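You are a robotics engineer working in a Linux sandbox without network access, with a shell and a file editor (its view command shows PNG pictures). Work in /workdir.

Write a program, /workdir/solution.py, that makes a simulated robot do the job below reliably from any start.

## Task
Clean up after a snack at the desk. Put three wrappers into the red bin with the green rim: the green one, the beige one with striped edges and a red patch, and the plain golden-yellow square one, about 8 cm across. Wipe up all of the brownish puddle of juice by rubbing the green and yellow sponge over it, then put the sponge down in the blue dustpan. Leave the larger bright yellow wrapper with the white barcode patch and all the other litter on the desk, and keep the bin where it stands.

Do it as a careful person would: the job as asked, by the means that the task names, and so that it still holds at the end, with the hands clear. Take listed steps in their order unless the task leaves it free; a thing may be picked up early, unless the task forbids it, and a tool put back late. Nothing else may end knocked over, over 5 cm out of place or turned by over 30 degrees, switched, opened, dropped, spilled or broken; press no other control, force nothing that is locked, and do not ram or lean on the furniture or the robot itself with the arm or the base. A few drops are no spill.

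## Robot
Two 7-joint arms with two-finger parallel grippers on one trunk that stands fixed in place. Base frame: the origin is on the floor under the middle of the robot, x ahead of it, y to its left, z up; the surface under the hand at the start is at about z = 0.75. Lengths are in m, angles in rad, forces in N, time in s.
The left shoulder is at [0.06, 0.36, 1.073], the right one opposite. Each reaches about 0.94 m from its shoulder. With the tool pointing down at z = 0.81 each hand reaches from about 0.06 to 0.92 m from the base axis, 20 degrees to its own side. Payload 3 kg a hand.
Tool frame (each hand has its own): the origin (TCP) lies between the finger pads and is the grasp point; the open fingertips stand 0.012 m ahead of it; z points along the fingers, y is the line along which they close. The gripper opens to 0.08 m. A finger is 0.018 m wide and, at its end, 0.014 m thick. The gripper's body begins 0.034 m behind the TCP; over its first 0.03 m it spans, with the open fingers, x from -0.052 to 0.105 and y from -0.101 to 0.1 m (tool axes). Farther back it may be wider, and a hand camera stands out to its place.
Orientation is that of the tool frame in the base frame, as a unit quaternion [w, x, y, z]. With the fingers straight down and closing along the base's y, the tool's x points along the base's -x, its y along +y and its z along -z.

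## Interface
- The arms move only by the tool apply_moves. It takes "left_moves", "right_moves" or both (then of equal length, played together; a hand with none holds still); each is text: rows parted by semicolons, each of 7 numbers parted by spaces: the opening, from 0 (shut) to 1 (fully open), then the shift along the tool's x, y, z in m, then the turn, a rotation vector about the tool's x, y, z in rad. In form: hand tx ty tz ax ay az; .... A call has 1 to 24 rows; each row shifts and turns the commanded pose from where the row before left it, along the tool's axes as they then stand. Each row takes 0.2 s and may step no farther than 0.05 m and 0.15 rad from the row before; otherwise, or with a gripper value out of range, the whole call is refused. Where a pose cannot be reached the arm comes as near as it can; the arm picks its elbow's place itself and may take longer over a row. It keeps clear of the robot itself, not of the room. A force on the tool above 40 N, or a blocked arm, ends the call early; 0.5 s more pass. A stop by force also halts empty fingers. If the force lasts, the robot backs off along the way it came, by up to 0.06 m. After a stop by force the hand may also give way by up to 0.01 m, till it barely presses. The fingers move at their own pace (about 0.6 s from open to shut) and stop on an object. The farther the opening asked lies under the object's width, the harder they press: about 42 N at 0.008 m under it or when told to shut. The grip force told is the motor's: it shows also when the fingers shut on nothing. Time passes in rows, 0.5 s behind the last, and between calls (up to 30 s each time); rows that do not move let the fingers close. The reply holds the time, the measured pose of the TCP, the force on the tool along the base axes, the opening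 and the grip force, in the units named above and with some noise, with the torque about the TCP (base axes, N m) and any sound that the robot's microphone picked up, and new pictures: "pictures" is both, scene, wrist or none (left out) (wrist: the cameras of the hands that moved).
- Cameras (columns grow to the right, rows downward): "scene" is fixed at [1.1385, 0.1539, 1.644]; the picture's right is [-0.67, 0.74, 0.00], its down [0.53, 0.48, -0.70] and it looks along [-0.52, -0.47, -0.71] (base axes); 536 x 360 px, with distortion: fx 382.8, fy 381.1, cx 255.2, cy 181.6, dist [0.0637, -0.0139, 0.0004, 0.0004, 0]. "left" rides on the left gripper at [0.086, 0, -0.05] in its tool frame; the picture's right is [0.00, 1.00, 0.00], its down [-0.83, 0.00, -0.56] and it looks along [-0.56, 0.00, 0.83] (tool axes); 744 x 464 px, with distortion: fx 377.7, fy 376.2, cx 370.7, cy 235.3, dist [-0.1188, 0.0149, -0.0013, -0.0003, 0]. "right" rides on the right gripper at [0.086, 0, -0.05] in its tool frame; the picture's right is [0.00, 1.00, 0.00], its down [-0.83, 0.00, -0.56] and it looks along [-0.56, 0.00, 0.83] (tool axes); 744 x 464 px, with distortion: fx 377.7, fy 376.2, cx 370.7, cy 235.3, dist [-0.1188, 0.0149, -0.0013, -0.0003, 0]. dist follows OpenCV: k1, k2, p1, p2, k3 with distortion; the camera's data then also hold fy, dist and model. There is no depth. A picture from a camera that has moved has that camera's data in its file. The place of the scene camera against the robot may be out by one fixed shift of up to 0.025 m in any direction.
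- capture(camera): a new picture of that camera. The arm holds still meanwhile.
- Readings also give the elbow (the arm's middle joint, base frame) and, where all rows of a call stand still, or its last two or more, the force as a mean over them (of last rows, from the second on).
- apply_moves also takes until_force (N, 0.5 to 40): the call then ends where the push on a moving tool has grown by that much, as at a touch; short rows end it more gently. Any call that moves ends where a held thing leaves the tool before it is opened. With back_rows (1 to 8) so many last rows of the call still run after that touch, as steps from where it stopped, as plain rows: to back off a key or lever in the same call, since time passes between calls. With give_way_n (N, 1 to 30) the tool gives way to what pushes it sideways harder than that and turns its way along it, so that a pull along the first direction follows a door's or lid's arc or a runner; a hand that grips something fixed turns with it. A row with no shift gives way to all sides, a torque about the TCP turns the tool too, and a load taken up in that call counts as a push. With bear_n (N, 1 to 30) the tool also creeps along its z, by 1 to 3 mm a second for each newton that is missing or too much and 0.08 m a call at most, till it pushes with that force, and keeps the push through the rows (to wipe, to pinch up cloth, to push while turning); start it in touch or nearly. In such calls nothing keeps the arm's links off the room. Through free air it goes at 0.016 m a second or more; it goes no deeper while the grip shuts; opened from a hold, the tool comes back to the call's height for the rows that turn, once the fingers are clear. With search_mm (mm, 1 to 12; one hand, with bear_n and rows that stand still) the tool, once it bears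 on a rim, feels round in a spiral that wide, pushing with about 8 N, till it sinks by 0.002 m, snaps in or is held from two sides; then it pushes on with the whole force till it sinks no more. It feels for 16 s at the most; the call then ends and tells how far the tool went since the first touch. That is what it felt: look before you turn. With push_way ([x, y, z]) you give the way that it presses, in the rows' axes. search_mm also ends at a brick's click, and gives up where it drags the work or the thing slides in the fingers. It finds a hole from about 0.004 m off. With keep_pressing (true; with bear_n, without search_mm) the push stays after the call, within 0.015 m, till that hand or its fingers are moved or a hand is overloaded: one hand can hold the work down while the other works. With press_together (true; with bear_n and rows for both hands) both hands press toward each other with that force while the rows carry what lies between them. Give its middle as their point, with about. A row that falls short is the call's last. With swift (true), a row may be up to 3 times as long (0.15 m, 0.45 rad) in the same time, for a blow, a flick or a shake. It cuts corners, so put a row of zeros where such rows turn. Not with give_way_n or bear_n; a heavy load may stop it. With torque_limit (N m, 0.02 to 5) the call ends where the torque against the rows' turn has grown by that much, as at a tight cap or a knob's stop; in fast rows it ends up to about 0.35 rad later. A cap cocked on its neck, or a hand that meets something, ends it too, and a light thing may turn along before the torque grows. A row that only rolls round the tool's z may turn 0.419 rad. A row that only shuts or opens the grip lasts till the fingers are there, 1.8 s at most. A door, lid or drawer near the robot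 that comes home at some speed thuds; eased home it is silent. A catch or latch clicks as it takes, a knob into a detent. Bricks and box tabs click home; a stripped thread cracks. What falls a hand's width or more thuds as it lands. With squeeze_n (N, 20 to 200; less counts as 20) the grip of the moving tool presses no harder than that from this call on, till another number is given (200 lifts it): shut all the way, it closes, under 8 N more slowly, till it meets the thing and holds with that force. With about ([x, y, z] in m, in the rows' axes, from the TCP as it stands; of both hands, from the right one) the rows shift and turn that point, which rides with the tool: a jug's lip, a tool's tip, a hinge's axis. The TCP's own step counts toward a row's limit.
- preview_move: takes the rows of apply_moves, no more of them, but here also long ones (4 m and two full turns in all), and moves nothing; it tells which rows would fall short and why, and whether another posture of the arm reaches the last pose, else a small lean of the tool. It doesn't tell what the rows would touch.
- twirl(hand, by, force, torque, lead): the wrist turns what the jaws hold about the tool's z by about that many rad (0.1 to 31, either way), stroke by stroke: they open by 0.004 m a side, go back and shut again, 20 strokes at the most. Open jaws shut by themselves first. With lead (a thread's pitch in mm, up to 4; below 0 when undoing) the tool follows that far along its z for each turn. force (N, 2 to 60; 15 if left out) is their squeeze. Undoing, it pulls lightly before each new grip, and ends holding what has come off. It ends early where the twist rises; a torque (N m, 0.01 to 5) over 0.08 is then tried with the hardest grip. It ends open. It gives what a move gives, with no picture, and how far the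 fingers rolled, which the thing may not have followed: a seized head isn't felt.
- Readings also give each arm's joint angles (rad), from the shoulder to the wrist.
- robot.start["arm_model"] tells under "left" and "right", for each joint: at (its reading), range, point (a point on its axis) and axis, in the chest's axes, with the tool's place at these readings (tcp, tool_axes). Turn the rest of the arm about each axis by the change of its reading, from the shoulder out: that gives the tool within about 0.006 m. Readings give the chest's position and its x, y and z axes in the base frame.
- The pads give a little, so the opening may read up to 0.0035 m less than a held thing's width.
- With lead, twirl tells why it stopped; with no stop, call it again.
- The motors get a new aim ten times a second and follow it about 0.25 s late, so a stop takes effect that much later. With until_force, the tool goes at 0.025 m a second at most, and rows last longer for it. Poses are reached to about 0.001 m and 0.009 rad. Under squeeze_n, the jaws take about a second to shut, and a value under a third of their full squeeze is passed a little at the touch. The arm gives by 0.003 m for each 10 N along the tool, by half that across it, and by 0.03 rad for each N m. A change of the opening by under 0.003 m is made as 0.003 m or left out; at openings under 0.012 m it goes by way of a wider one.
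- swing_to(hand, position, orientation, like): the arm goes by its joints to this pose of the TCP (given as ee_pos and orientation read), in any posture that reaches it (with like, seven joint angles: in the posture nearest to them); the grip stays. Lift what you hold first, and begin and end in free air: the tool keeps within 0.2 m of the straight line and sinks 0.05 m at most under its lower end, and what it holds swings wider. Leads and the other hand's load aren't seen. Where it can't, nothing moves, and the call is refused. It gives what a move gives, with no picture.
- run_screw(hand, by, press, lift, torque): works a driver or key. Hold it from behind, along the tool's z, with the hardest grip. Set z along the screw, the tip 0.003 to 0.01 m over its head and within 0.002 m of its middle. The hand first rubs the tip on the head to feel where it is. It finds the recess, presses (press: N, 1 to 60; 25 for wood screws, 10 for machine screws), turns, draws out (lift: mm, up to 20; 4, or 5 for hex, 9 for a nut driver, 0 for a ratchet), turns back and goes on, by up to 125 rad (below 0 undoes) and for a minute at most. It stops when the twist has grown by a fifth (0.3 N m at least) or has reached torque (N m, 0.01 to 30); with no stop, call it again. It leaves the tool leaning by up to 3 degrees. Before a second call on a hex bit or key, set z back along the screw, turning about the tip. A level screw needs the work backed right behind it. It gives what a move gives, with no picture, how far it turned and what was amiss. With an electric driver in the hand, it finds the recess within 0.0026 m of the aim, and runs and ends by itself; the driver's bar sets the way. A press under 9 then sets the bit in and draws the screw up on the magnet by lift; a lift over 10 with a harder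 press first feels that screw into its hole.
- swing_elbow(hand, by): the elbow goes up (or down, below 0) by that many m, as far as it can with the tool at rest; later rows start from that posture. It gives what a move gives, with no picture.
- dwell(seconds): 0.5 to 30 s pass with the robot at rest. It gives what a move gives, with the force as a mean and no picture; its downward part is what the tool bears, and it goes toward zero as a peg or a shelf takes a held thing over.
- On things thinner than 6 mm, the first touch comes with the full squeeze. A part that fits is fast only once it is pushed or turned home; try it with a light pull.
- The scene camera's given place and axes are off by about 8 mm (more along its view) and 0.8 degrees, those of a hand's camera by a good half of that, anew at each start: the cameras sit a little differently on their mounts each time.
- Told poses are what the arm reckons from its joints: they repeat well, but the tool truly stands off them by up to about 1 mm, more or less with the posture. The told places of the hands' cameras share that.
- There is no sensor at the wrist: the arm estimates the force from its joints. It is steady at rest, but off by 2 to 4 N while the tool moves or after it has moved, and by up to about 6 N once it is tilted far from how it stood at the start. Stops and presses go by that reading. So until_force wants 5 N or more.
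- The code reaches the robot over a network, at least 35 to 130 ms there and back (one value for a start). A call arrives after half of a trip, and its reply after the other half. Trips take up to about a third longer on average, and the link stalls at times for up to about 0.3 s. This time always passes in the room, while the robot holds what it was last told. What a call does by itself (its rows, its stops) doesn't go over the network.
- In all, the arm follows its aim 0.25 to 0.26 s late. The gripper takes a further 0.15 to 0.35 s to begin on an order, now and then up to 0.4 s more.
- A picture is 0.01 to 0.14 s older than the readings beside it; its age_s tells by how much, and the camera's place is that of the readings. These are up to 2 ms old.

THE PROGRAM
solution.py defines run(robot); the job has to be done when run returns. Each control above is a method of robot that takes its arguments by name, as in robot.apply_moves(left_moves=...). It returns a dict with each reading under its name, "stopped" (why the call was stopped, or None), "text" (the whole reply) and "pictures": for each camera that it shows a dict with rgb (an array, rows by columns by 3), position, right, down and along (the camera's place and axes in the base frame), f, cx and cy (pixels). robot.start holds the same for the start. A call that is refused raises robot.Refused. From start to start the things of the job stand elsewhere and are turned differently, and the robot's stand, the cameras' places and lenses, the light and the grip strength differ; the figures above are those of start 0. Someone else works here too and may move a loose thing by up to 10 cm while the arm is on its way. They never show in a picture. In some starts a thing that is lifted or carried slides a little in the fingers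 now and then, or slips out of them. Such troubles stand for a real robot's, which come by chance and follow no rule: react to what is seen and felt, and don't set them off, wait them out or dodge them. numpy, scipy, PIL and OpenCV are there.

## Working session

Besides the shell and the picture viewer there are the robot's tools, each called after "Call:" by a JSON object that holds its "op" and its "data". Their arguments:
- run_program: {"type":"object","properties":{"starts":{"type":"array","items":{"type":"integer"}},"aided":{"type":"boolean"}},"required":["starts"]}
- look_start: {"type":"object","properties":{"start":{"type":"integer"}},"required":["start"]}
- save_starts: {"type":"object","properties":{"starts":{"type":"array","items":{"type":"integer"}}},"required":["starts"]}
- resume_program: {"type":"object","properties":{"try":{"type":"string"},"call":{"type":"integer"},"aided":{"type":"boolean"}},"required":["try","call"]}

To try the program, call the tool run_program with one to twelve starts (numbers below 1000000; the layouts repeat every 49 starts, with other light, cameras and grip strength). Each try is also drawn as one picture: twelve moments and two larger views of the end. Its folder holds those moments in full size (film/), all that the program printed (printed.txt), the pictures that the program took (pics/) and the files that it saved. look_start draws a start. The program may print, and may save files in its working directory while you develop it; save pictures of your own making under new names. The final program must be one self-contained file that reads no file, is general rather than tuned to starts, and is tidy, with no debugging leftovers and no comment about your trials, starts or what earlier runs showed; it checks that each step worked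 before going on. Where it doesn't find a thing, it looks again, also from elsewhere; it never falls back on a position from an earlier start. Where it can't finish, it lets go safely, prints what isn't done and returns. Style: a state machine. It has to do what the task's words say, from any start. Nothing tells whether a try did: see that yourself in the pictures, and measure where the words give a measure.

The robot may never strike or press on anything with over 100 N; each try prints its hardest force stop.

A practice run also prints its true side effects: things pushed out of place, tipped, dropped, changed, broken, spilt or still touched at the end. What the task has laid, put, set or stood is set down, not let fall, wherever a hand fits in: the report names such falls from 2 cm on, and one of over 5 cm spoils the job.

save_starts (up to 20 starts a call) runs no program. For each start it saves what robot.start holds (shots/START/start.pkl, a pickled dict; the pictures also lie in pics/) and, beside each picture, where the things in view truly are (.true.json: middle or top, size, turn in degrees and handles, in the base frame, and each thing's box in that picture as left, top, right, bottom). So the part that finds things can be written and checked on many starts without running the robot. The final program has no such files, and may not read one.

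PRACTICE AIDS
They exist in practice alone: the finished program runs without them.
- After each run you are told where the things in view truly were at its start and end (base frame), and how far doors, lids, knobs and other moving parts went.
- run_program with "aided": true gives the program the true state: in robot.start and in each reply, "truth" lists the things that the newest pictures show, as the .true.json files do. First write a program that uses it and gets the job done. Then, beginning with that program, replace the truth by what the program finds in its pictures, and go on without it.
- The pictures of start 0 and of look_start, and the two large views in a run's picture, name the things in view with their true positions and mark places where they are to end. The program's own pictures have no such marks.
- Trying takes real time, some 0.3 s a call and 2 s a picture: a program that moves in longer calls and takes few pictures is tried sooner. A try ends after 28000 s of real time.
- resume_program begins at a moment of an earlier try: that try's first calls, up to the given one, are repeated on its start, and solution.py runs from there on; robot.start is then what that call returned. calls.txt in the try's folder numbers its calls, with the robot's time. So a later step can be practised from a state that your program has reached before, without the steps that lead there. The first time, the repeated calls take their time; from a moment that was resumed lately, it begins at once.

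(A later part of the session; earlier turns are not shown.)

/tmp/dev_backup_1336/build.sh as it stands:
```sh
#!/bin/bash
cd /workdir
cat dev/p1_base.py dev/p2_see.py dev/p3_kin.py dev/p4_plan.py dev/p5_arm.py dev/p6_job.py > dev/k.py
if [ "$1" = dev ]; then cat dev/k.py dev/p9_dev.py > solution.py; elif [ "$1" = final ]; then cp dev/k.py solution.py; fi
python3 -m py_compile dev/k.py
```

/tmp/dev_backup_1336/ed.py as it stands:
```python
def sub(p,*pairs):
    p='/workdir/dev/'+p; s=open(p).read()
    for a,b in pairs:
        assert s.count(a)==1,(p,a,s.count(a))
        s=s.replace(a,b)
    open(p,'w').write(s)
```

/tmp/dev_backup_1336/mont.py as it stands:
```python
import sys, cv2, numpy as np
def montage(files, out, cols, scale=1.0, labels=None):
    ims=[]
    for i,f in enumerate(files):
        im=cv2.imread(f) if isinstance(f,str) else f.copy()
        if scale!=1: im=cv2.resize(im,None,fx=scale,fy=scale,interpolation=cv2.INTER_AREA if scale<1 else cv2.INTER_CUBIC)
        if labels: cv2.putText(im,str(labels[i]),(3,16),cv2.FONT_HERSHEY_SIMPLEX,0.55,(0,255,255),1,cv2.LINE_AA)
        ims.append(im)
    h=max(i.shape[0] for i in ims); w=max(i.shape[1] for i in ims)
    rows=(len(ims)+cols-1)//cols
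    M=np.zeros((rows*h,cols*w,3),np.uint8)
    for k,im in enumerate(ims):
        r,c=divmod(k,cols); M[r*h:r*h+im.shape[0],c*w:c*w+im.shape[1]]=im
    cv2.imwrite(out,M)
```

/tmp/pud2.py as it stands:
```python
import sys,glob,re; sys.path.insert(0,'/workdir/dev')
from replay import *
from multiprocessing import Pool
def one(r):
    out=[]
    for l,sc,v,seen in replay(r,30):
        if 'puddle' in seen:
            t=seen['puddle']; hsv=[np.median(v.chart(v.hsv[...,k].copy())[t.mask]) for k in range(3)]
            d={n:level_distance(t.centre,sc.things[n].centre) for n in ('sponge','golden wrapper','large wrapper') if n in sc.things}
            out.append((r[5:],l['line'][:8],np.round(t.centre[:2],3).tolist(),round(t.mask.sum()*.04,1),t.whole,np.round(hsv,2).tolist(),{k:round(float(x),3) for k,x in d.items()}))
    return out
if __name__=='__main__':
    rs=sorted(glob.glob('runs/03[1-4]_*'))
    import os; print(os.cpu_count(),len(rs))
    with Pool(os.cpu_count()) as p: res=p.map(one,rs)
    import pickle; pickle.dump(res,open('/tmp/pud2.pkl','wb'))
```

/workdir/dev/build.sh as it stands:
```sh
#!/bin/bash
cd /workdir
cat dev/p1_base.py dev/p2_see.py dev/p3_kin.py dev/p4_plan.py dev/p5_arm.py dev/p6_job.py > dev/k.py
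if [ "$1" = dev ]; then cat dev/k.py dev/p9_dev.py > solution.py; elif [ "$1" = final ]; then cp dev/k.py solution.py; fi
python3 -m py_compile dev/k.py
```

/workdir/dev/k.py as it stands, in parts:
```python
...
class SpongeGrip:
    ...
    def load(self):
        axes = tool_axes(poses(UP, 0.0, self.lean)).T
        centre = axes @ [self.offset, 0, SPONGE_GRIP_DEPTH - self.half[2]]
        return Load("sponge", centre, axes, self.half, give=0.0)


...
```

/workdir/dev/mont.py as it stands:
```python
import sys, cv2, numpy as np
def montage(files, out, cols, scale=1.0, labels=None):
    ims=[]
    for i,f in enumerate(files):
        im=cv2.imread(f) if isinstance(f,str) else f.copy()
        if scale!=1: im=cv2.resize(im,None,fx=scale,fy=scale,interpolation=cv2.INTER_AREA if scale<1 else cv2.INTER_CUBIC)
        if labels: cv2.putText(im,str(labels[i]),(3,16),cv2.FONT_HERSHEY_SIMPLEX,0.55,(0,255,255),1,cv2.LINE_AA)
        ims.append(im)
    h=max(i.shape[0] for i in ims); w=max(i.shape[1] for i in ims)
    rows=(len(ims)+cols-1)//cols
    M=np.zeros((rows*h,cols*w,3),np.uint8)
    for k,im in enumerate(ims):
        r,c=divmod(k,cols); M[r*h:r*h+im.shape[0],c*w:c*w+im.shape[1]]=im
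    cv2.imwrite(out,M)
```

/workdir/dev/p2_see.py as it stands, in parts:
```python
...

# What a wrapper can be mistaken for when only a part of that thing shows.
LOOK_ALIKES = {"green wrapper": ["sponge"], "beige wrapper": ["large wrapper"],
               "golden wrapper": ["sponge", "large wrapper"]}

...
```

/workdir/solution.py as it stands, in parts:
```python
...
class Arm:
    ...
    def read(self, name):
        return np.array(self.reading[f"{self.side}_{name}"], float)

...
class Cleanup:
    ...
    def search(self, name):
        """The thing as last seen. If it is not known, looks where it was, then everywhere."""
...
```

```bash
cd /workdir; sed -i "s#rs=sorted(glob.glob('runs/03\[1-4\]_\*'))#rs=sorted(x[:-8] for x in glob.glob('runs/03[24]_*/log.txt'))#" /tmp/pud2.py; OMP_NUM_THREADS=1 timeout 570 python3 /tmp/pud2.py; python3 - <<'EOF'
import pickle,numpy as np
res=pickle.load(open('/tmp/pud2.pkl','rb'))
allr=[x for r in res for x in r]
print(len(allr))
for r in res:
    if not r: continue
    med=np.median([x[2] for x in r],axis=0)
    print(r[0][0],len(r),'areas',[x[3] for x in r],'min d',{k:min(x[6].get(k,9) for x in r) for k in ('sponge','golden wrapper','large wrapper')})
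    for x in r:
        if np.linalg.norm(x[2]-med)>0.03: print('    OFF',x)
EOF
```

```text
2 24
76
032_start2451 4 areas [np.float64(39.2), np.float64(40.5), np.float64(41.7), np.float64(37.0)] min d {'sponge': 0.156, 'golden wrapper': 0.162, 'large wrapper': 0.168}
032_start2456 6 areas [np.float64(40.8), np.float64(40.3), np.float64(40.6), np.float64(40.4), np.float64(41.0), np.float64(26.3)] min d {'sponge': 0.123, 'golden wrapper': 0.246, 'large wrapper': 0.166}
032_start2459 4 areas [np.float64(40.9), np.float64(19.5), np.float64(41.5), np.float64(39.6)] min d {'sponge': 0.156, 'golden wrapper': 0.197, 'large wrapper': 0.17}
032_start2465 4 areas [np.float64(40.6), np.float64(17.6), np.float64(42.4), np.float64(10.9)] min d {'sponge': 0.106, 'golden wrapper': 0.191, 'large wrapper': 0.169}
032_start2467 2 areas [np.float64(39.5), np.float64(41.1)] min d {'sponge': 0.144, 'golden wrapper': 0.232, 'large wrapper': 0.169}
032_start2470 2 areas [np.float64(39.8), np.float64(42.0)] min d {'sponge': 0.134, 'golden wrapper': 0.271, 'large wrapper': 0.17}
032_start2475 2 areas [np.float64(39.4), np.float64(41.0)] min d {'sponge': 0.155, 'golden wrapper': 0.192, 'large wrapper': 0.169}
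032_start2477 3 areas [np.float64(20.2), np.float64(41.8), np.float64(38.8)] min d {'sponge': 0.125, 'golden wrapper': 0.17, 'large wrapper': 0.167}
032_start2478 4 areas [np.float64(40.2), np.float64(21.2), np.float64(41.6), np.float64(35.0)] min d {'sponge': 0.168, 'golden wrapper': 0.182, 'large wrapper': 0.168}
032_start2481 3 areas [np.float64(39.7), np.float64(12.0), np.float64(40.6)] min d {'sponge': 0.029, 'golden wrapper': 0.223, 'large wrapper': 0.166}
    OFF ('032_start2481', '  LOOK #', [0.527, -0.227], np.float64(12.0), np.False_, [34.22999954223633, 0.5699999928474426, 0.7900000214576721], {'sponge': 0.029, 'golden wrapper': 0.303, 'large wrapper': 0.186})
032_start2492 4 areas [np.float64(39.4), np.float64(19.0), np.float64(40.5), np.float64(31.8)] min d {'sponge': 0.176, 'golden wrapper': 0.186, 'large wrapper': 0.163}
032_start2495 2 areas [np.float64(32.4), np.float64(41.0)] min d {'sponge': 0.153, 'golden wrapper': 0.163, 'large wrapper': 0.17}
034_start2461 3 areas [np.float64(39.4), np.float64(41.5), np.float64(40.5)] min d {'sponge': 0.151, 'golden wrapper': 0.26, 'large wrapper': 0.165}
034_start2464 3 areas [np.float64(39.4), np.float64(41.8), np.float64(39.3)] min d {'sponge': 0.106, 'golden wrapper': 0.224, 'large wrapper': 0.169}
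034_start2471 2 areas [np.float64(40.0), np.float64(41.5)] min d {'sponge': 0.147, 'golden wrapper': 0.251, 'large wrapper': 0.169}
034_start2472 2 areas [np.float64(39.8), np.float64(42.4)] min d {'sponge': 0.119, 'golden wrapper': 0.133, 'large wrapper': 0.168}
034_start2486 3 areas [np.float64(38.4), np.float64(41.0), np.float64(41.3)] min d {'sponge': 0.131, 'golden wrapper': 0.159, 'large wrapper': 0.165}
034_start2489 3 areas [np.float64(23.0), np.float64(41.6), np.float64(41.4)] min d {'sponge': 0.119, 'golden wrapper': 0.239, 'large wrapper': 0.163}
034_start2497 4 areas [np.float64(40.7), np.float64(42.2), np.float64(41.8), np.float64(40.6)] min d {'sponge': 0.11, 'golden wrapper': 0.137, 'large wrapper': 0.166}
034_start2498 3 areas [np.float64(40.3), np.float64(41.3), np.float64(41.0)] min d {'sponge': 0.141, 'golden wrapper': 0.132, 'large wrapper': 0.166}
034_start2514 3 areas [np.float64(40.8), np.float64(12.2), np.float64(42.6)] min d {'sponge': 0.116, 'golden wrapper': 0.188, 'large wrapper': 0.169}
    OFF ('034_start2514', '  LOOK #', [0.398, -0.199], np.float64(12.2), np.False_, [27.579999923706055, 0.4699999988079071, 1.2300000190734863], {'sponge': 0.122, 'golden wrapper': 0.188, 'large wrapper': 0.2})
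034_start2524 3 areas [np.float64(39.6), np.float64(27.2), np.float64(41.3)] min d {'sponge': 0.154, 'golden wrapper': 0.175, 'large wrapper': 0.168}
034_start2527 4 areas [np.float64(40.2), np.float64(25.6), np.float64(41.7), np.float64(24.0)] min d {'sponge': 0.167, 'golden wrapper': 0.185, 'large wrapper': 0.168}
034_start2530 3 areas [np.float64(39.3), np.float64(11.6), np.float64(40.3)] min d {'sponge': 0.029, 'golden wrapper': 0.223, 'large wrapper': 0.167}
    OFF ('034_start2530', '  LOOK #', [0.523, -0.232], np.float64(11.6), np.True_, [33.91999816894531, 0.5799999833106995, 0.7400000095367432], {'sponge': 0.029, 'golden wrapper': 0.304, 'large wrapper': 0.188})
```

```bash
cd /workdir; python3 - <<'EOF'
import pickle,numpy as np
res=pickle.load(open('/tmp/pud2.pkl','rb'))
a=np.array([x[5] for r in res for x in r if x[6].get('sponge',1)>0.05])
print(len(a)); print(np.round(np.percentile(a,[0,5,50,95,100],axis=0),2))
EOF
cat dev/evalsee.py | head -60
```

```text
74
[[26.91  0.41  0.82]
 [27.13  0.46  1.17]
 [27.9   0.48  1.23]
 [28.88  0.5   1.31]
 [29.55  0.5   1.34]]
import sys,glob,os,json,time,pickle; sys.path.insert(0,'dev')
os.system('dev/build.sh')
from cam import load; from mont import montage; from k import *
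PAL=np.array([[0,0,0],[70,70,70],[130,130,130],[0,0,255],[0,170,0],[200,220,0],[0,255,255],[170,220,240],[20,90,170],[255,90,0],[220,120,255],[255,255,255]],np.uint8)
NM={'bin':'red bin','sponge':'sponge','green wrapper':'pea snack wrapper','golden wrapper':'toffee wrapper','beige wrapper':'cake wrapper','dustpan':'desk dustpan','tumbler':'pink star cap'}
def true_xy(T,off=None):
    w=off if off is not None else np.array(T['pink star cap']['centre'][:2])-[0.508,0.309]
    o={k:np.array(T[v]['centre'][:2]) for k,v in NM.items() if v in T}
    o['tumbler']=w+[0.508,0.309]; o['large wrapper']=w; o['puddle']=w+[-0.074,0.158]; o['rail']=w+[0.487,0]
    y=np.radians(T['desk dustpan']['yaw']); o['dustpan']=o['dustpan']-0.05*np.array([np.cos(y),np.sin(y)])
    return o
if __name__=='__main__':
  err={}; ims=[]
  for r in sorted(glob.glob('runs/010_*')):
    T=json.load(open(r+'/truth.json')); X=true_xy(T); sc=Scene(); line_=r[-3:]
    for f in sorted(glob.glob(r+'/pics/*right.png')):
        t=time.time(); v,seen=sc.take_in('right',load(f),0.08); dt=time.time()-t
        line_+=' |'
        for n,s in seen.items():
            e=s.centre[:2]-X[n]
            if n=='rail': e[1]=s.yaw/10
            if n=='dustpan':
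                y=np.radians(T['desk dustpan']['yaw']); e=np.array([[np.cos(y),np.sin(y)],[-np.sin(y),np.cos(y)]])@e
                if abs(wrapped(s.yaw-y))>0.1: line_+='PANYAW'
            err.setdefault(n,[]).append(e); line_+=' %s%.0f'%(n[:3],1000*np.linalg.norm(e))
        if r[-3:] in sys.argv[1:]: ims.append(PAL[v.labels])
    print(line_,'%.1fs'%dt)
  for n,e in err.items(): print(n,len(e),(np.mean(e,0)*1000).round(1),(np.std(e,0)*1000).round(1))
  if ims: montage(ims,'view/a.png',5,0.52)
```

```bash
cd /workdir/dev; python3 - <<'EOF'
from ed import sub
sub('p2_see.py',('''# What a wrapper can be mistaken for when only a part of that thing shows.
LOOK_ALIKES = {"green wrapper": ["sponge"], "beige wrapper": ["large wrapper"],
               "golden wrapper": ["sponge", "large wrapper"]}''','''# For each flat thing, the others that can be taken for it when only a part of them shows.
LOOK_ALIKES = {"green wrapper": ["sponge"], "beige wrapper": ["large wrapper"],
               "golden wrapper": ["sponge", "large wrapper"], "puddle": ["sponge"]}'''))
EOF
cd /workdir; cat dev/build.sh; cat dev/p3_kin.py; OMP_NUM_THREADS=1 timeout 570 python3 /tmp/pud2.py; python3 - <<'EOF'
import pickle,numpy as np
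res=pickle.load(open('/tmp/pud2.pkl','rb'))
allr=[x for r in res for x in r]
print(len(allr), min(x[6].get('sponge',1) for x in allr))
EOF
```

```text
#!/bin/bash
cd /workdir
cat dev/p1_base.py dev/p2_see.py dev/p3_kin.py dev/p4_plan.py dev/p5_arm.py dev/p6_job.py > dev/k.py
if [ "$1" = dev ]; then cat dev/k.py dev/p9_dev.py > solution.py; elif [ "$1" = final ]; then cp dev/k.py solution.py; fi
python3 -m py_compile dev/k.py
# --------------------------------------------------------------------------------- kinematics

@dataclass
class Postures:
    """A batch of joint angles, with where they put the joints and the tool."""
    angles: np.ndarray
    joints: np.ndarray
    axes: np.ndarray
    position: np.ndarray
    rotation: np.ndarray


class Kinematics:
    LEAST_ELBOW_BEND = 0.62
    MOST_FOREARM_ROLL = 1.2
    JOINT_MARGIN = 0.06

    def __init__(self, start, side):
        model = start["arm_model"][side]
        chest, frame = np.array(start["chest position"]), np.array(start["chest axes"])
        self.rest = np.array(model["at"])
        self.low, self.high = np.array(model["range"]).T
        self.low, self.high = self.low + self.JOINT_MARGIN, self.high - self.JOINT_MARGIN
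        self.low[3] = self.LEAST_ELBOW_BEND
        self.low[4], self.high[4] = -self.MOST_FOREARM_ROLL, self.MOST_FOREARM_ROLL
        self.points = chest + np.array(model["point"]) @ frame
        self.axes = np.array(model["axis"]) @ frame
        self.axes /= np.linalg.norm(self.axes, axis=1, keepdims=True)
        self.tcp = chest + np.array(model["tcp"]) @ frame
        self.tool = (np.array(model["tool_axes"]) @ frame).T
        self.shoulder = self.points[0]
        self.sense = np.sign(self.axes[0, 2])

    def yaw_at(self, position, roll):
        """About the yaw that the hand has at this place with its last joint at `roll`."""
        return bearing(position - self.shoulder) - self.sense * roll

    def forward(self, angles):
        angles = np.atleast_2d(angles)
        rotation, shift = np.tile(np.eye(3), (len(angles), 1, 1)), np.zeros((len(angles), 3))
        joints, axes = [], []
        for point, axis, angle in zip(self.points, self.axes, (angles - self.rest).T):
            joints.append(rotation @ point + shift)
            axes.append(rotation @ axis)
            rotation = rotation @ turned(angle[:, None] * axis)
            shift = joints[-1] - rotation @ point
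        return Postures(angles, np.stack(joints, 1), np.stack(axes, 1),
                        rotation @ self.tcp + shift, rotation @ self.tool)

    def solve(self, pose):
        """Elbow-up postures for a batch of poses, and by how much each falls short."""
        position, rotation = pose[:, :3], tool_axes(pose)
        aim = bearing(wrist_of(pose) - self.shoulder)
        far = np.clip((level_distance(position, self.shoulder) - 0.35) / 0.45, 0, 1)
        angles = np.stack([self.sense * aim, 0.9 * far, 0 * far, 2.6 - 1.5 * far, 0 * far,
                           0.5 + 0.5 * far, self.sense * (aim - pose[:, 3])], axis=1)
        for _ in range(12):
            now = self.forward(np.clip(angles, self.low, self.high))
            twist = Rotation.from_matrix(rotation @ now.rotation.transpose(0, 2, 1)).as_rotvec()
            error = np.hstack([position - now.position, 0.3 * twist])
            columns = np.concatenate([np.cross(now.axes, now.position[:, None] - now.joints),
                                      0.3 * now.axes], axis=2)
            for _ in range(2):
                normal = columns.transpose(0, 2, 1) @ columns + 1e-4 * np.eye(6)
                step = (columns @ np.linalg.solve(normal, error[..., None]))[..., 0]
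                stuck = (((now.angles <= self.low) & (step < 0))
                         | ((now.angles >= self.high) & (step > 0)))
                columns = columns * ~stuck[..., None]
            angles = now.angles + step / np.maximum(1, np.abs(step).max(axis=1)[:, None] / 0.35)
        return now, np.linalg.norm(error, axis=1)

    def wrist_bend(self, pose):
        """The wrist's bend within the upright plane through the shoulder, below 0 if backwards."""
        aim = bearing(pose[:, :3] - self.shoulder)
        ahead = (pose[:, 4:] * heading(aim)[:, :2]).sum(axis=1)
        return self.solve(poses(pose[:, :3], aim, ahead))[0].angles[:, 5]


def wrist_of(pose):
    return pose[:, :3] - WRIST_BEHIND_TCP * tool_axes(pose)[:, :, 2]


def hand_boxes(opening):
    """The fingers, then the hand, its camera and the wrist, as boxes in the tool frame."""
    tips, knuckles = opening / 2 + 0.014, opening / 2 + 0.028
    return np.array([
        [[-0.009, -tips, -0.012], [0.009, tips, FINGERTIP]],
        [[-0.010, -knuckles, -0.034], [0.010, knuckles, -0.012]],
        [[-0.021, -0.104, -0.060], [0.021, 0.104, -0.034]],
        [[-0.030, -0.104, -0.125], [0.030, 0.104, -0.060]],
        [[-0.056, -0.018, -0.092], [-0.020, 0.018, -0.046]],
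        [[0.020, -0.016, -0.100], [0.110, 0.016, -0.049]],
        [[-0.042, 0.000, -0.160], [0.042, 0.100, -0.100]],
        [[-0.046, -0.046, -0.290], [0.046, 0.046, -0.100]]])


@dataclass
class Load:
    """What a hand holds, as a box in the tool frame that may be dented by `give`."""
    name: str
    centre: np.ndarray
    axes: np.ndarray
    half: np.ndarray
    give: float

    def outline(self):
        half = self.half + 0.006 - self.give
        return self.centre + corners(-half, half) @ self.axes.T

    def clearance(self, pose, points):
        rotation = tool_axes(pose)
        return box_clearance(pose[:, :3] + rotation @ self.centre, rotation @ self.axes,
                             [[-self.half, self.half]], points)


def near(points, places, margin):
    inside = (points > places.min(axis=0) - margin) & (points < places.max(axis=0) + margin)
    return points[inside.all(axis=1)].astype(np.float32)


def box_clearance(position, rotation, boxes, points):
    """For each frame, the least distance from its boxes to the points, negative inside a box."""
    least = np.full(len(position), 1.0)
    boxes = np.asarray(boxes, np.float32)
    for at in range(0, len(position), 40):
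        part = slice(at, at + 40)
        outline = np.einsum("nij,kj->nki", rotation[part], corners(boxes[:, 0].min(axis=0),
                                                                   boxes[:, 1].max(axis=0)))
        close = near(points, (position[part, None] + outline).reshape(-1, 3), 0.06)
        offsets = (close - position[part, None].astype(np.float32)).transpose(0, 2, 1)
        local = rotation[part].transpose(0, 2, 1).astype(np.float32) @ offsets
        for low, high in boxes[..., None]:
            gap = np.maximum(low - local, local - high)
            outside = np.square(np.maximum(gap, 0)).sum(axis=1).min(axis=1, initial=1.0)
            inside = gap.max(axis=1).min(axis=1, initial=0.0)
            least[part] = np.minimum(least[part], np.sqrt(outside) + inside)
    return least


def segment_clearance(start, end, points):
    """For each segment, its least distance to the points."""
    points = near(points, np.vstack([start, end]), 0.12)
    direction = end - start
    squared = (direction * direction).sum(axis=1, keepdims=True)
    reach = direction @ points.T - (direction * start).sum(axis=1, keepdims=True)
    share = np.clip(reach / squared, 0, 1)
    squares = distance.cdist(start, points, "sqeuclidean") - share * (2 * reach - share * squared)
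    return np.sqrt(np.maximum(squares.min(axis=1, initial=1.0), 0))


def hand_clearance(pose, opening, points):
    """For each pose, the least distance from the hand to the points and its body to the desk."""
    boxes, rotation = hand_boxes(opening), tool_axes(pose)
    heights = (rotation[:, None, None, 2] * boxes[2:]).min(axis=2).sum(axis=2).min(axis=1)
    return np.minimum(box_clearance(pose[:, :3], rotation, boxes, points),
                      pose[:, 2] + heights - DESK)


def link_clearance(postures, points):
    """For each posture, the least distance from the forearm and the wrist to the points."""
    elbow, wrist, side = postures.joints[:, 3], postures.joints[:, 5], postures.axes[:, 5]
    column = postures.position - WRIST_BEHIND_TCP * postures.rotation[:, :, 2]
    capsules = [(wrist, column, 0.058), (wrist, wrist + 0.085 * side, 0.050),
                (wrist, elbow, 0.055), (wrist + 0.085 * side, elbow + 0.02 * side, 0.045)]
    return np.min([segment_clearance(start, end, points) - radius
                   for start, end, radius in capsules], axis=0)


2 24
74 0.106
```

```bash
cd /workdir; dev/build.sh final; awk 'length>100' solution.py; wc -l solution.py; python3 - <<'EOF'
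import ast,re,collections
src=open('solution.py').read(); t=ast.parse(src)
words=collections.Counter(re.findall(r'[A-Za-z_]\w*',src))
defs=set()
for n in ast.walk(t):
    if isinstance(n,(ast.FunctionDef,ast.ClassDef)): defs.add(n.name)
    if isinstance(n,ast.Name) and isinstance(n.ctx,ast.Store): defs.add(n.id)
    if isinstance(n,ast.Attribute) and isinstance(n.ctx,ast.Store): defs.add(n.attr)
    if isinstance(n,ast.alias): defs.add((n.asname or n.name).split('.')[0])
print('once:',[d for d in defs if words[d]<2])
for f in ast.walk(t):
    if isinstance(f,ast.FunctionDef):
        st={n.id for n in ast.walk(f) if isinstance(n,ast.Name) and isinstance(n.ctx,ast.Store)}|{a.arg for a in f.args.args}
        ld={n.id for n in ast.walk(f) if isinstance(n,ast.Name) and isinstance(n.ctx,ast.Load)}
        u=st-ld-{'_','self'}
        if u: print(f.name,u)
print([l for l in src.split('\n') if re.search(r'open\(|truth|pickle|imwrite|print\(|TODO|trial|start \d',l)])
EOF
cat dev/ends2.py
```

```text
1759 solution.py
once: ['survey', 'discard_wrapper', 'check_dustpan', 'pinch_wrapper', 'stow_sponge', 'recover', 'take_sponge', 'check_puddle', 'choose', 'check_bin', 'finish']
describe {'yaw'}
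['                print(f"{state.name}: {trouble}")', '                print(f"Not done: {complaint}.")']
"""For runs without a log: the last bin look, the last low look (puddle) and the last look."""
import sys,glob,json; sys.path.insert(0,'dev')
import cv2,numpy as np
from mont import montage
ims=[];lab=[]
for r in sorted(glob.glob('runs/%s_*'%sys.argv[1]),key=lambda r:int(r.split('start')[1])):
    F=[f for f in sorted(glob.glob(r+'/pics/*.png')) if '/000_' not in f and 'scene' not in f]
    def red(f):
        im=cv2.imread(f).astype(float)[150:320,290:450]; return np.mean((im[...,2]>1.8*im[...,1])&(im[...,2]>25))
    def eye(f): return json.load(open(f[:-3]+'json'))['position']
    b=[f for f in F if red(f)>0.25 and eye(f)[2]>1.1]; p=[f for f in F if eye(f)[2]<0.99]
    for f,crop in ((b[-1],np.s_[60:360,222:522]),(p[-1],np.s_[0:300,222:522]),(F[-1],np.s_[85:385,222:522])):
        ims.append(np.clip(cv2.imread(f)[crop]*1.25,0,255).astype(np.uint8)); lab.append(r.split('start')[1] if f==b[-1] else '')
montage(ims,'view/a.png',9,0.62,lab)
```

Call:
{"op": "run_program", "data": {"starts": [4901,4906,4909,4911,4914,4915,4917,4920,4921,4922,4925,4927]}}

```text
start 4901: the program ran to its end; ended at 209 s after 95 calls; force stops 0; side effects: none; picture: runs/036_start4901/film.png
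truly, at the start (base frame, m): toffee wrapper middle [0.271, -0.08, 0.757], turned 16.0 degrees; red bin middle [0.68, -0.25, 0.849], turned -90.0 degrees; pea snack wrapper middle [0.482, -0.065, 0.755], turned 86.0 degrees; cake wrapper middle [0.659, 0.016, 0.754], turned 88.0 degrees; sponge middle [0.509, -0.197, 0.766]; desk dustpan middle [0.84, -0.544, 0.778], turned -114.0 degrees; green bin ring middle [0.68, -0.25, 0.938], turned -90.0 degrees
truly, at the end (base frame, m): red bin middle [0.68, -0.25, 0.849], turned -90.0 degrees; pea snack wrapper middle [0.675, -0.242, 0.759]; cake wrapper middle [0.676, -0.24, 0.766]; sponge middle [0.842, -0.492, 0.769], turned -156.0 degrees; desk dustpan middle [0.84, -0.544, 0.778], turned -114.0 degrees; green bin ring middle [0.68, -0.25, 0.938], turned -90.0 degrees

start 4906: the program ran to its end; ended at 260 s after 110 calls; force stops 0; side effects: none; picture: runs/036_start4906/film.png
truly, at the start (base frame, m): toffee wrapper middle [0.632, 0.319, 0.757], turned -129.0 degrees; red bin middle [0.93, 0.05, 0.849], turned -90.0 degrees; pea snack wrapper middle [0.757, 0.3, 0.755], turned 36.0 degrees; cake wrapper middle [0.916, 0.251, 0.754], turned -158.0 degrees; sponge middle [0.724, 0.124, 0.766]; desk dustpan middle [0.956, -0.268, 0.778], turned -89.0 degrees
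truly, at the end (base frame, m): toffee wrapper middle [0.917, 0.051, 0.777]; red bin middle [0.93, 0.05, 0.849], turned -90.0 degrees; pea snack wrapper middle [0.936, 0.033, 0.758]; cake wrapper middle [0.937, 0.054, 0.765]; sponge middle [0.935, -0.21, 0.769], turned 6.0 degrees; desk dustpan middle [0.956, -0.268, 0.778], turned -89.0 degrees
TAKE_SPONGE: the sponge is out of reach

start 4909: the program ran to its end; ended at 192 s after 88 calls; force stops 0; side effects: none; picture: runs/036_start4909/film.png
truly, at the start (base frame, m): toffee wrapper middle [0.348, -0.041, 0.757], turned 160.0 degrees; red bin middle [0.78, -0.25, 0.849], turned -90.0 degrees; pea snack wrapper middle [0.461, 0.022, 0.755], turned 69.0 degrees; cake wrapper middle [0.82, -0.023, 0.754], turned 101.0 degrees; sponge middle [0.61, -0.203, 0.766]; desk dustpan middle [0.858, -0.535, 0.778], turned 75.0 degrees
truly, at the end (base frame, m): toffee wrapper middle [0.773, -0.251, 0.777]; red bin middle [0.78, -0.25, 0.849], turned -90.0 degrees; pea snack wrapper middle [0.755, -0.242, 0.758]; cake wrapper middle [0.793, -0.244, 0.762]; sponge middle [0.836, -0.589, 0.769], turned 42.0 degrees; desk dustpan middle [0.858, -0.535, 0.778], turned 75.0 degrees

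start 4911: the program ran to its end; ended at 191 s after 90 calls; force stops 0; side effects: none; picture: runs/036_start4911/film.png
truly, at the start (base frame, m): toffee wrapper middle [0.308, 0.033, 0.757], turned 12.0 degrees; red bin middle [0.68, -0.25, 0.849], turned -90.0 degrees; pea snack wrapper middle [0.548, -0.045, 0.755], turned 129.0 degrees; cake wrapper middle [0.736, -0.013, 0.754], turned 149.0 degrees; sponge middle [0.497, -0.18, 0.766]; desk dustpan middle [0.707, -0.507, 0.778], turned -86.0 degrees; green bin ring middle [0.68, -0.25, 0.938], turned -90.0 degrees; wafer wrapper middle [0.42, -0.393, 0.756], turned -39.0 degrees
truly, at the end (base frame, m): toffee wrapper middle [0.687, -0.226, 0.775]; red bin middle [0.68, -0.25, 0.849], turned -90.0 degrees; pea snack wrapper middle [0.65, -0.258, 0.758]; cake wrapper middle [0.689, -0.244, 0.761]; sponge middle [0.702, -0.451, 0.769]; desk dustpan middle [0.707, -0.507, 0.778], turned -86.0 degrees; green bin ring middle [0.68, -0.25, 0.938], turned -90.0 degrees

start 4914: the program ran to its end; ended at 185 s after 83 calls; force stops 0; side effects: none; picture: runs/036_start4914/film.png
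truly, at the start (base frame, m): toffee wrapper middle [0.333, -0.065, 0.757], turned 117.0 degrees; red bin middle [0.746, -0.298, 0.849], turned -91.0 degrees; pea snack wrapper middle [0.53, -0.07, 0.755], turned -107.0 degrees; cake wrapper middle [0.827, -0.096, 0.754], turned -59.0 degrees; sponge middle [0.511, -0.27, 0.766]; desk dustpan middle [0.793, -0.589, 0.778], turned 111.0 degrees; wafer wrapper middle [0.47, -0.443, 0.756], turned -39.0 degrees
truly, at the end (base frame, m): toffee wrapper middle [0.738, -0.296, 0.787]; red bin middle [0.746, -0.298, 0.849], turned -91.0 degrees; pea snack wrapper middle [0.745, -0.307, 0.758]; cake wrapper middle [0.755, -0.298, 0.77]; sponge middle [0.802, -0.638, 0.769], turned 116.0 degrees; desk dustpan middle [0.793, -0.589, 0.778], turned 111.0 degrees

start 4915: the program ran to its end; ended at 188 s after 86 calls; force stops 0; side effects: none; picture: runs/036_start4915/film.png
truly, at the start (base frame, m): toffee wrapper middle [0.331, -0.02, 0.757], turned 50.0 degrees; red bin middle [0.706, -0.274, 0.849], turned 177.0 degrees; pea snack wrapper middle [0.549, -0.027, 0.755], turned 13.0 degrees; cake wrapper middle [0.801, 0.001, 0.754], turned 33.0 degrees; sponge middle [0.518, -0.229, 0.766]; desk dustpan middle [0.803, -0.57, 0.778], turned -30.0 degrees; green bin ring middle [0.706, -0.274, 0.938], turned 177.0 degrees
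truly, at the end (base frame, m): toffee wrapper middle [0.745, -0.304, 0.777]; red bin middle [0.706, -0.274, 0.849], turned 177.0 degrees; pea snack wrapper middle [0.675, -0.282, 0.761]; cake wrapper middle [0.708, -0.266, 0.765]; sponge middle [0.755, -0.55, 0.769], turned -11.0 degrees; desk dustpan middle [0.803, -0.57, 0.778], turned -30.0 degrees; green bin ring middle [0.706, -0.274, 0.938], turned 177.0 degrees

start 4917: the program ran to its end; ended at 197 s after 89 calls; force stops 0; side effects: none; picture: runs/036_start4917/film.png
truly, at the start (base frame, m): toffee wrapper middle [0.354, -0.05, 0.757], turned -44.0 degrees; red bin middle [0.73, -0.3, 0.849], turned -90.0 degrees; pea snack wrapper middle [0.539, -0.084, 0.755], turned 6.0 degrees; cake wrapper middle [0.752, -0.06, 0.754], turned -75.0 degrees; sponge middle [0.545, -0.265, 0.766]; desk dustpan middle [0.758, -0.549, 0.778], turned -88.0 degrees
truly, at the end (base frame, m): toffee wrapper middle [0.73, -0.311, 0.778]; red bin middle [0.73, -0.3, 0.849], turned -90.0 degrees; pea snack wrapper middle [0.738, -0.329, 0.757]; cake wrapper middle [0.725, -0.293, 0.763]; sponge middle [0.752, -0.491, 0.769], turned 99.0 degrees; desk dustpan middle [0.758, -0.549, 0.778], turned -88.0 degrees

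start 4920: the program ran to its end; ended at 195 s after 88 calls; force stops 0; side effects: none; picture: runs/036_start4920/film.png
truly, at the start (base frame, m): toffee wrapper middle [0.296, -0.034, 0.757], turned -114.0 degrees; red bin middle [0.747, -0.279, 0.849], turned 175.0 degrees; pea snack wrapper middle [0.502, -0.017, 0.755], turned 13.0 degrees; cake wrapper middle [0.832, -0.044, 0.754], turned -121.0 degrees; sponge middle [0.525, -0.227, 0.766]; desk dustpan middle [0.879, -0.613, 0.778], turned -149.0 degrees; green bin ring middle [0.747, -0.279, 0.938], turned 175.0 degrees
truly, at the end (base frame, m): red bin middle [0.747, -0.279, 0.849], turned 175.0 degrees; pea snack wrapper middle [0.765, -0.253, 0.758]; cake wrapper middle [0.742, -0.283, 0.763]; sponge middle [0.908, -0.572, 0.769], turned 1.0 degrees; desk dustpan middle [0.879, -0.613, 0.778], turned -149.0 degrees

start 4921: the program ran to its end; ended at 178 s after 85 calls; force stops 0; side effects: none; picture: runs/036_start4921/film.png
truly, at the start (base frame, m): toffee wrapper middle [0.43, 0.026, 0.757], turned 64.0 degrees; red bin middle [0.83, -0.262, 0.849], turned 86.0 degrees; pea snack wrapper middle [0.596, -0.05, 0.755], turned -132.0 degrees; cake wrapper middle [0.881, -0.072, 0.754], turned 180.0 degrees; sponge middle [0.598, -0.208, 0.766]; desk dustpan middle [0.851, -0.56, 0.778], turned 25.0 degrees; green bin ring middle [0.83, -0.262, 0.938], turned 86.0 degrees
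truly, at the end (base frame, m): toffee wrapper middle [0.805, -0.26, 0.77]; red bin middle [0.83, -0.262, 0.849], turned 86.0 degrees; pea snack wrapper middle [0.845, -0.285, 0.758]; cake wrapper middle [0.824, -0.255, 0.762]; sponge middle [0.801, -0.581, 0.769], turned 15.0 degrees; desk dustpan middle [0.851, -0.56, 0.778], turned 25.0 degrees

start 4922: the program ran to its end; ended at 186 s after 86 calls; force stops 0; side effects: none; picture: runs/036_start4922/film.png
truly, at the start (base frame, m): toffee wrapper middle [0.474, -0.094, 0.757], turned 77.0 degrees; red bin middle [0.786, -0.235, 0.849], turned -113.0 degrees; pea snack wrapper middle [0.731, -0.012, 0.755], turned -40.0 degrees; cake wrapper middle [0.858, 0.014, 0.754], turned -101.0 degrees; sponge middle [0.57, -0.216, 0.766]; desk dustpan middle [0.876, -0.56, 0.778], turned 110.0 degrees; green bin ring middle [0.786, -0.235, 0.938], turned -113.0 degrees
truly, at the end (base frame, m): toffee wrapper middle [0.776, -0.224, 0.776]; red bin middle [0.786, -0.235, 0.849], turned -113.0 degrees; pea snack wrapper middle [0.766, -0.26, 0.76]; cake wrapper middle [0.796, -0.243, 0.765]; sponge middle [0.873, -0.609, 0.769], turned 138.0 degrees; desk dustpan middle [0.876, -0.56, 0.778], turned 110.0 degrees

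start 4925: the program ran to its end; ended at 203 s after 91 calls; force stops 0; side effects: none; picture: runs/036_start4925/film.png
truly, at the start (base frame, m): toffee wrapper middle [0.258, -0.065, 0.757], turned -123.0 degrees; red bin middle [0.68, -0.25, 0.849], turned -90.0 degrees; pea snack wrapper middle [0.588, -0.074, 0.755], turned 75.0 degrees; cake wrapper middle [0.756, -0.052, 0.754], turned 162.0 degrees; sponge middle [0.507, -0.219, 0.766]; desk dustpan middle [0.813, -0.543, 0.778], turned 176.0 degrees; green bin ring middle [0.68, -0.25, 0.938], turned -90.0 degrees; pink star cap middle [0.928, -0.084, 0.994], turned -90.0 degrees
truly, at the end (base frame, m): red bin middle [0.68, -0.25, 0.849], turned -90.0 degrees; pea snack wrapper middle [0.67, -0.246, 0.759]; cake wrapper middle [0.671, -0.246, 0.762]; sponge middle [0.85, -0.552, 0.769], turned -173.0 degrees; desk dustpan middle [0.813, -0.543, 0.778], turned 176.0 degrees; green bin ring middle [0.68, -0.25, 0.938], turned -90.0 degrees

start 4927: the program ran to its end; ended at 191 s after 92 calls; force stops 0; side effects: none; picture: runs/036_start4927/film.png
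truly, at the start (base frame, m): toffee wrapper middle [0.329, -0.043, 0.757], turned -180.0 degrees; red bin middle [0.728, -0.273, 0.849], turned 82.0 degrees; pea snack wrapper middle [0.462, -0.008, 0.755], turned -170.0 degrees; cake wrapper middle [0.744, -0.05, 0.754], turned -148.0 degrees; sponge middle [0.46, -0.146, 0.766]; desk dustpan middle [0.824, -0.54, 0.778], turned 167.0 degrees; green bin ring middle [0.728, -0.273, 0.938], turned 82.0 degrees; pink star cap middle [0.928, -0.084, 0.994], turned -90.0 degrees
truly, at the end (base frame, m): toffee wrapper middle [0.729, -0.263, 0.781]; red bin middle [0.728, -0.273, 0.849], turned 82.0 degrees; pea snack wrapper middle [0.731, -0.273, 0.76]; cake wrapper middle [0.733, -0.28, 0.77]; sponge middle [0.861, -0.564, 0.769], turned 168.0 degrees; desk dustpan middle [0.824, -0.54, 0.778], turned 167.0 degrees; wafer wrapper middle [0.42, -0.393, 0.756], turned -39.0 degrees
```

```bash
cd /workdir; cmp solution.py dev/k.py && echo final; python3 dev/ends2.py 036; ls runs/036_start4906 runs/036_start4906/pics | head -80; cat runs/036_start4906/printed.txt
```

```text
final
runs/036_start4906:
calls.txt
film
film.png
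pics
printed.txt
solution.py

runs/036_start4906/pics:
000_left.json
000_left.png
000_right.json
000_right.png
000_scene.json
000_scene.png
005_left.json
005_left.png
008_left.json
008_left.png
010_left.json
010_left.png
020_left.json
020_left.png
028_left.json
028_left.png
032_left.json
032_left.png
043_left.json
043_left.png
051_left.json
051_left.png
053_left.json
053_left.png
062_left.json
062_left.png
070_left.json
070_left.png
074_right.json
074_right.png
076_right.json
076_right.png
079_right.json
079_right.png
081_right.json
081_right.png
084_right.json
084_right.png
086_right.json
086_right.png
089_right.json
089_right.png
095_left.json
095_left.png
099_right.json
099_right.png
101_right.json
101_right.png
104_right.json
104_right.png
124_right.json
124_right.png
126_right.json
126_right.png
128_right.json
128_right.png
131_right.json
131_right.png
139_right.json
139_right.png
TAKE_SPONGE: the sponge is out of reach
```

View /workdir/view/a.png

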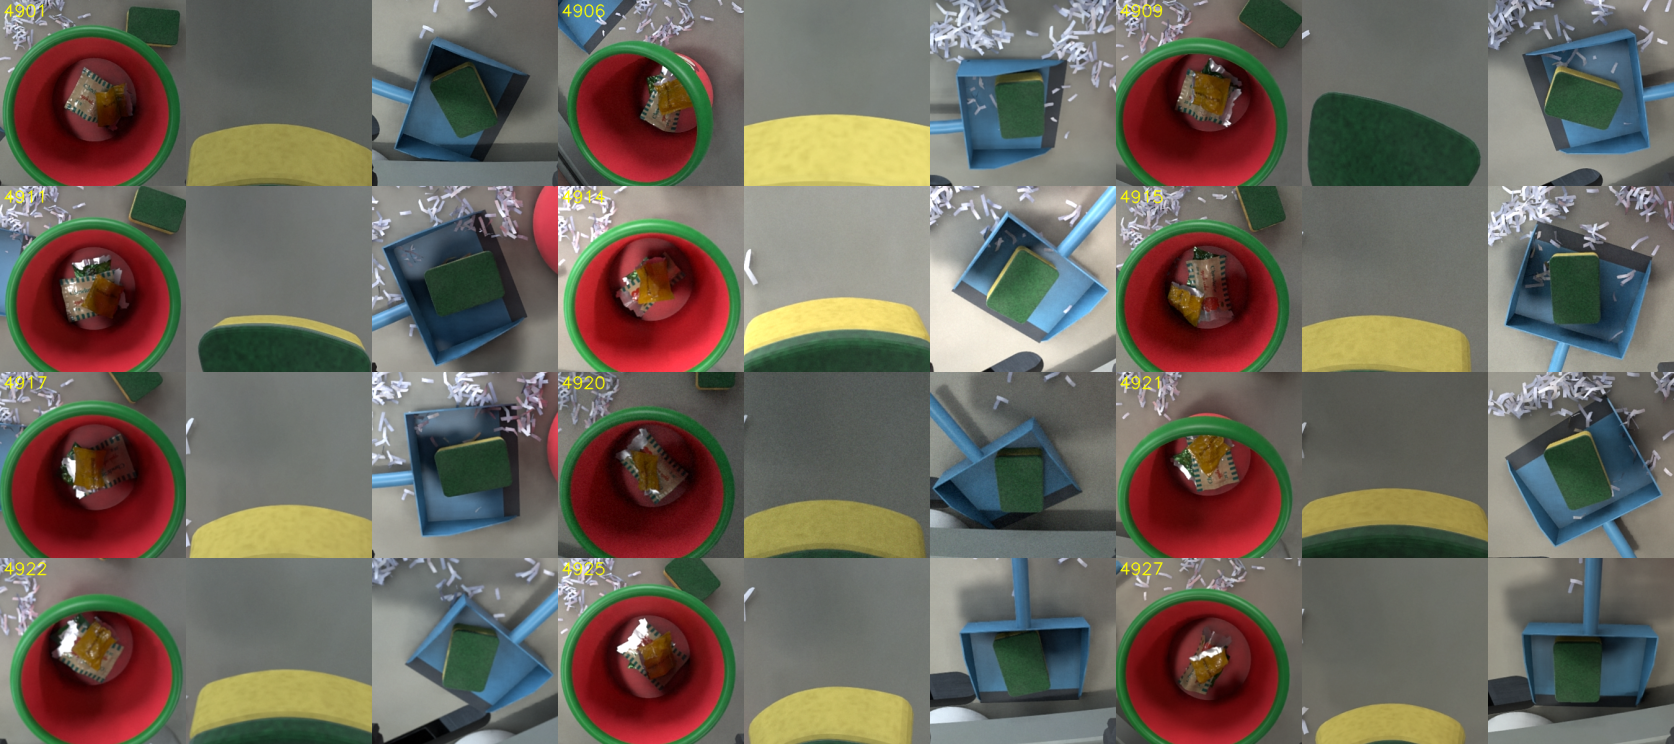

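```bash
cd /workdir; sed -n 68,125p runs/036_start4906/calls.txt | cut -c1-130; python3 - <<'EOF'
import sys; sys.path.insert(0,'dev')
import cv2; from mont import montage
n=['074_right','076_right','079_right','081_right','084_right','086_right','089_right','095_left','099_right','101_right','104_right','124_right']
montage([cv2.imread('runs/036_start4906/pics/%s.png'%k) for k in n],'view/a.png',4,0.55,n)
EOF
```

```text
68 156.5 s apply_moves
69 157.7 s apply_moves
70 162.5 s apply_moves
71 167.1 s apply_moves
72 167.2 s capture
73 171.3 s apply_moves
74 176.0 s apply_moves
75 176.1 s capture
76 180.7 s apply_moves
77 180.8 s capture
78 187.6 s apply_moves
79 187.7 s capture
80 189.7 s apply_moves
81 191.3 s apply_moves
82 193.3 s apply_moves
83 195.6 s apply_moves
84 196.6 s apply_moves
85 197.6 s apply_moves
86 199.8 s apply_moves
87 201.6 s apply_moves
88 202.8 s apply_moves
89 205.8 s apply_moves
90 211.2 s apply_moves
91 216.6 s apply_moves
92 222.1 s apply_moves
93 227.5 s apply_moves
94 228.6 s apply_moves
95 231.6 s apply_moves
96 231.7 s capture
97 233.6 s apply_moves
98 233.7 s capture
99 236.7 s apply_moves
100 236.8 s capture
101 241.3 s apply_moves
102 241.4 s capture
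103 244.5 s apply_moves
104 246.3 s apply_moves
105 249.0 s apply_moves
106 250.6 s apply_moves
107 251.6 s apply_moves
108 254.7 s apply_moves
109 254.8 s capture
110 259.8 s apply_moves
```

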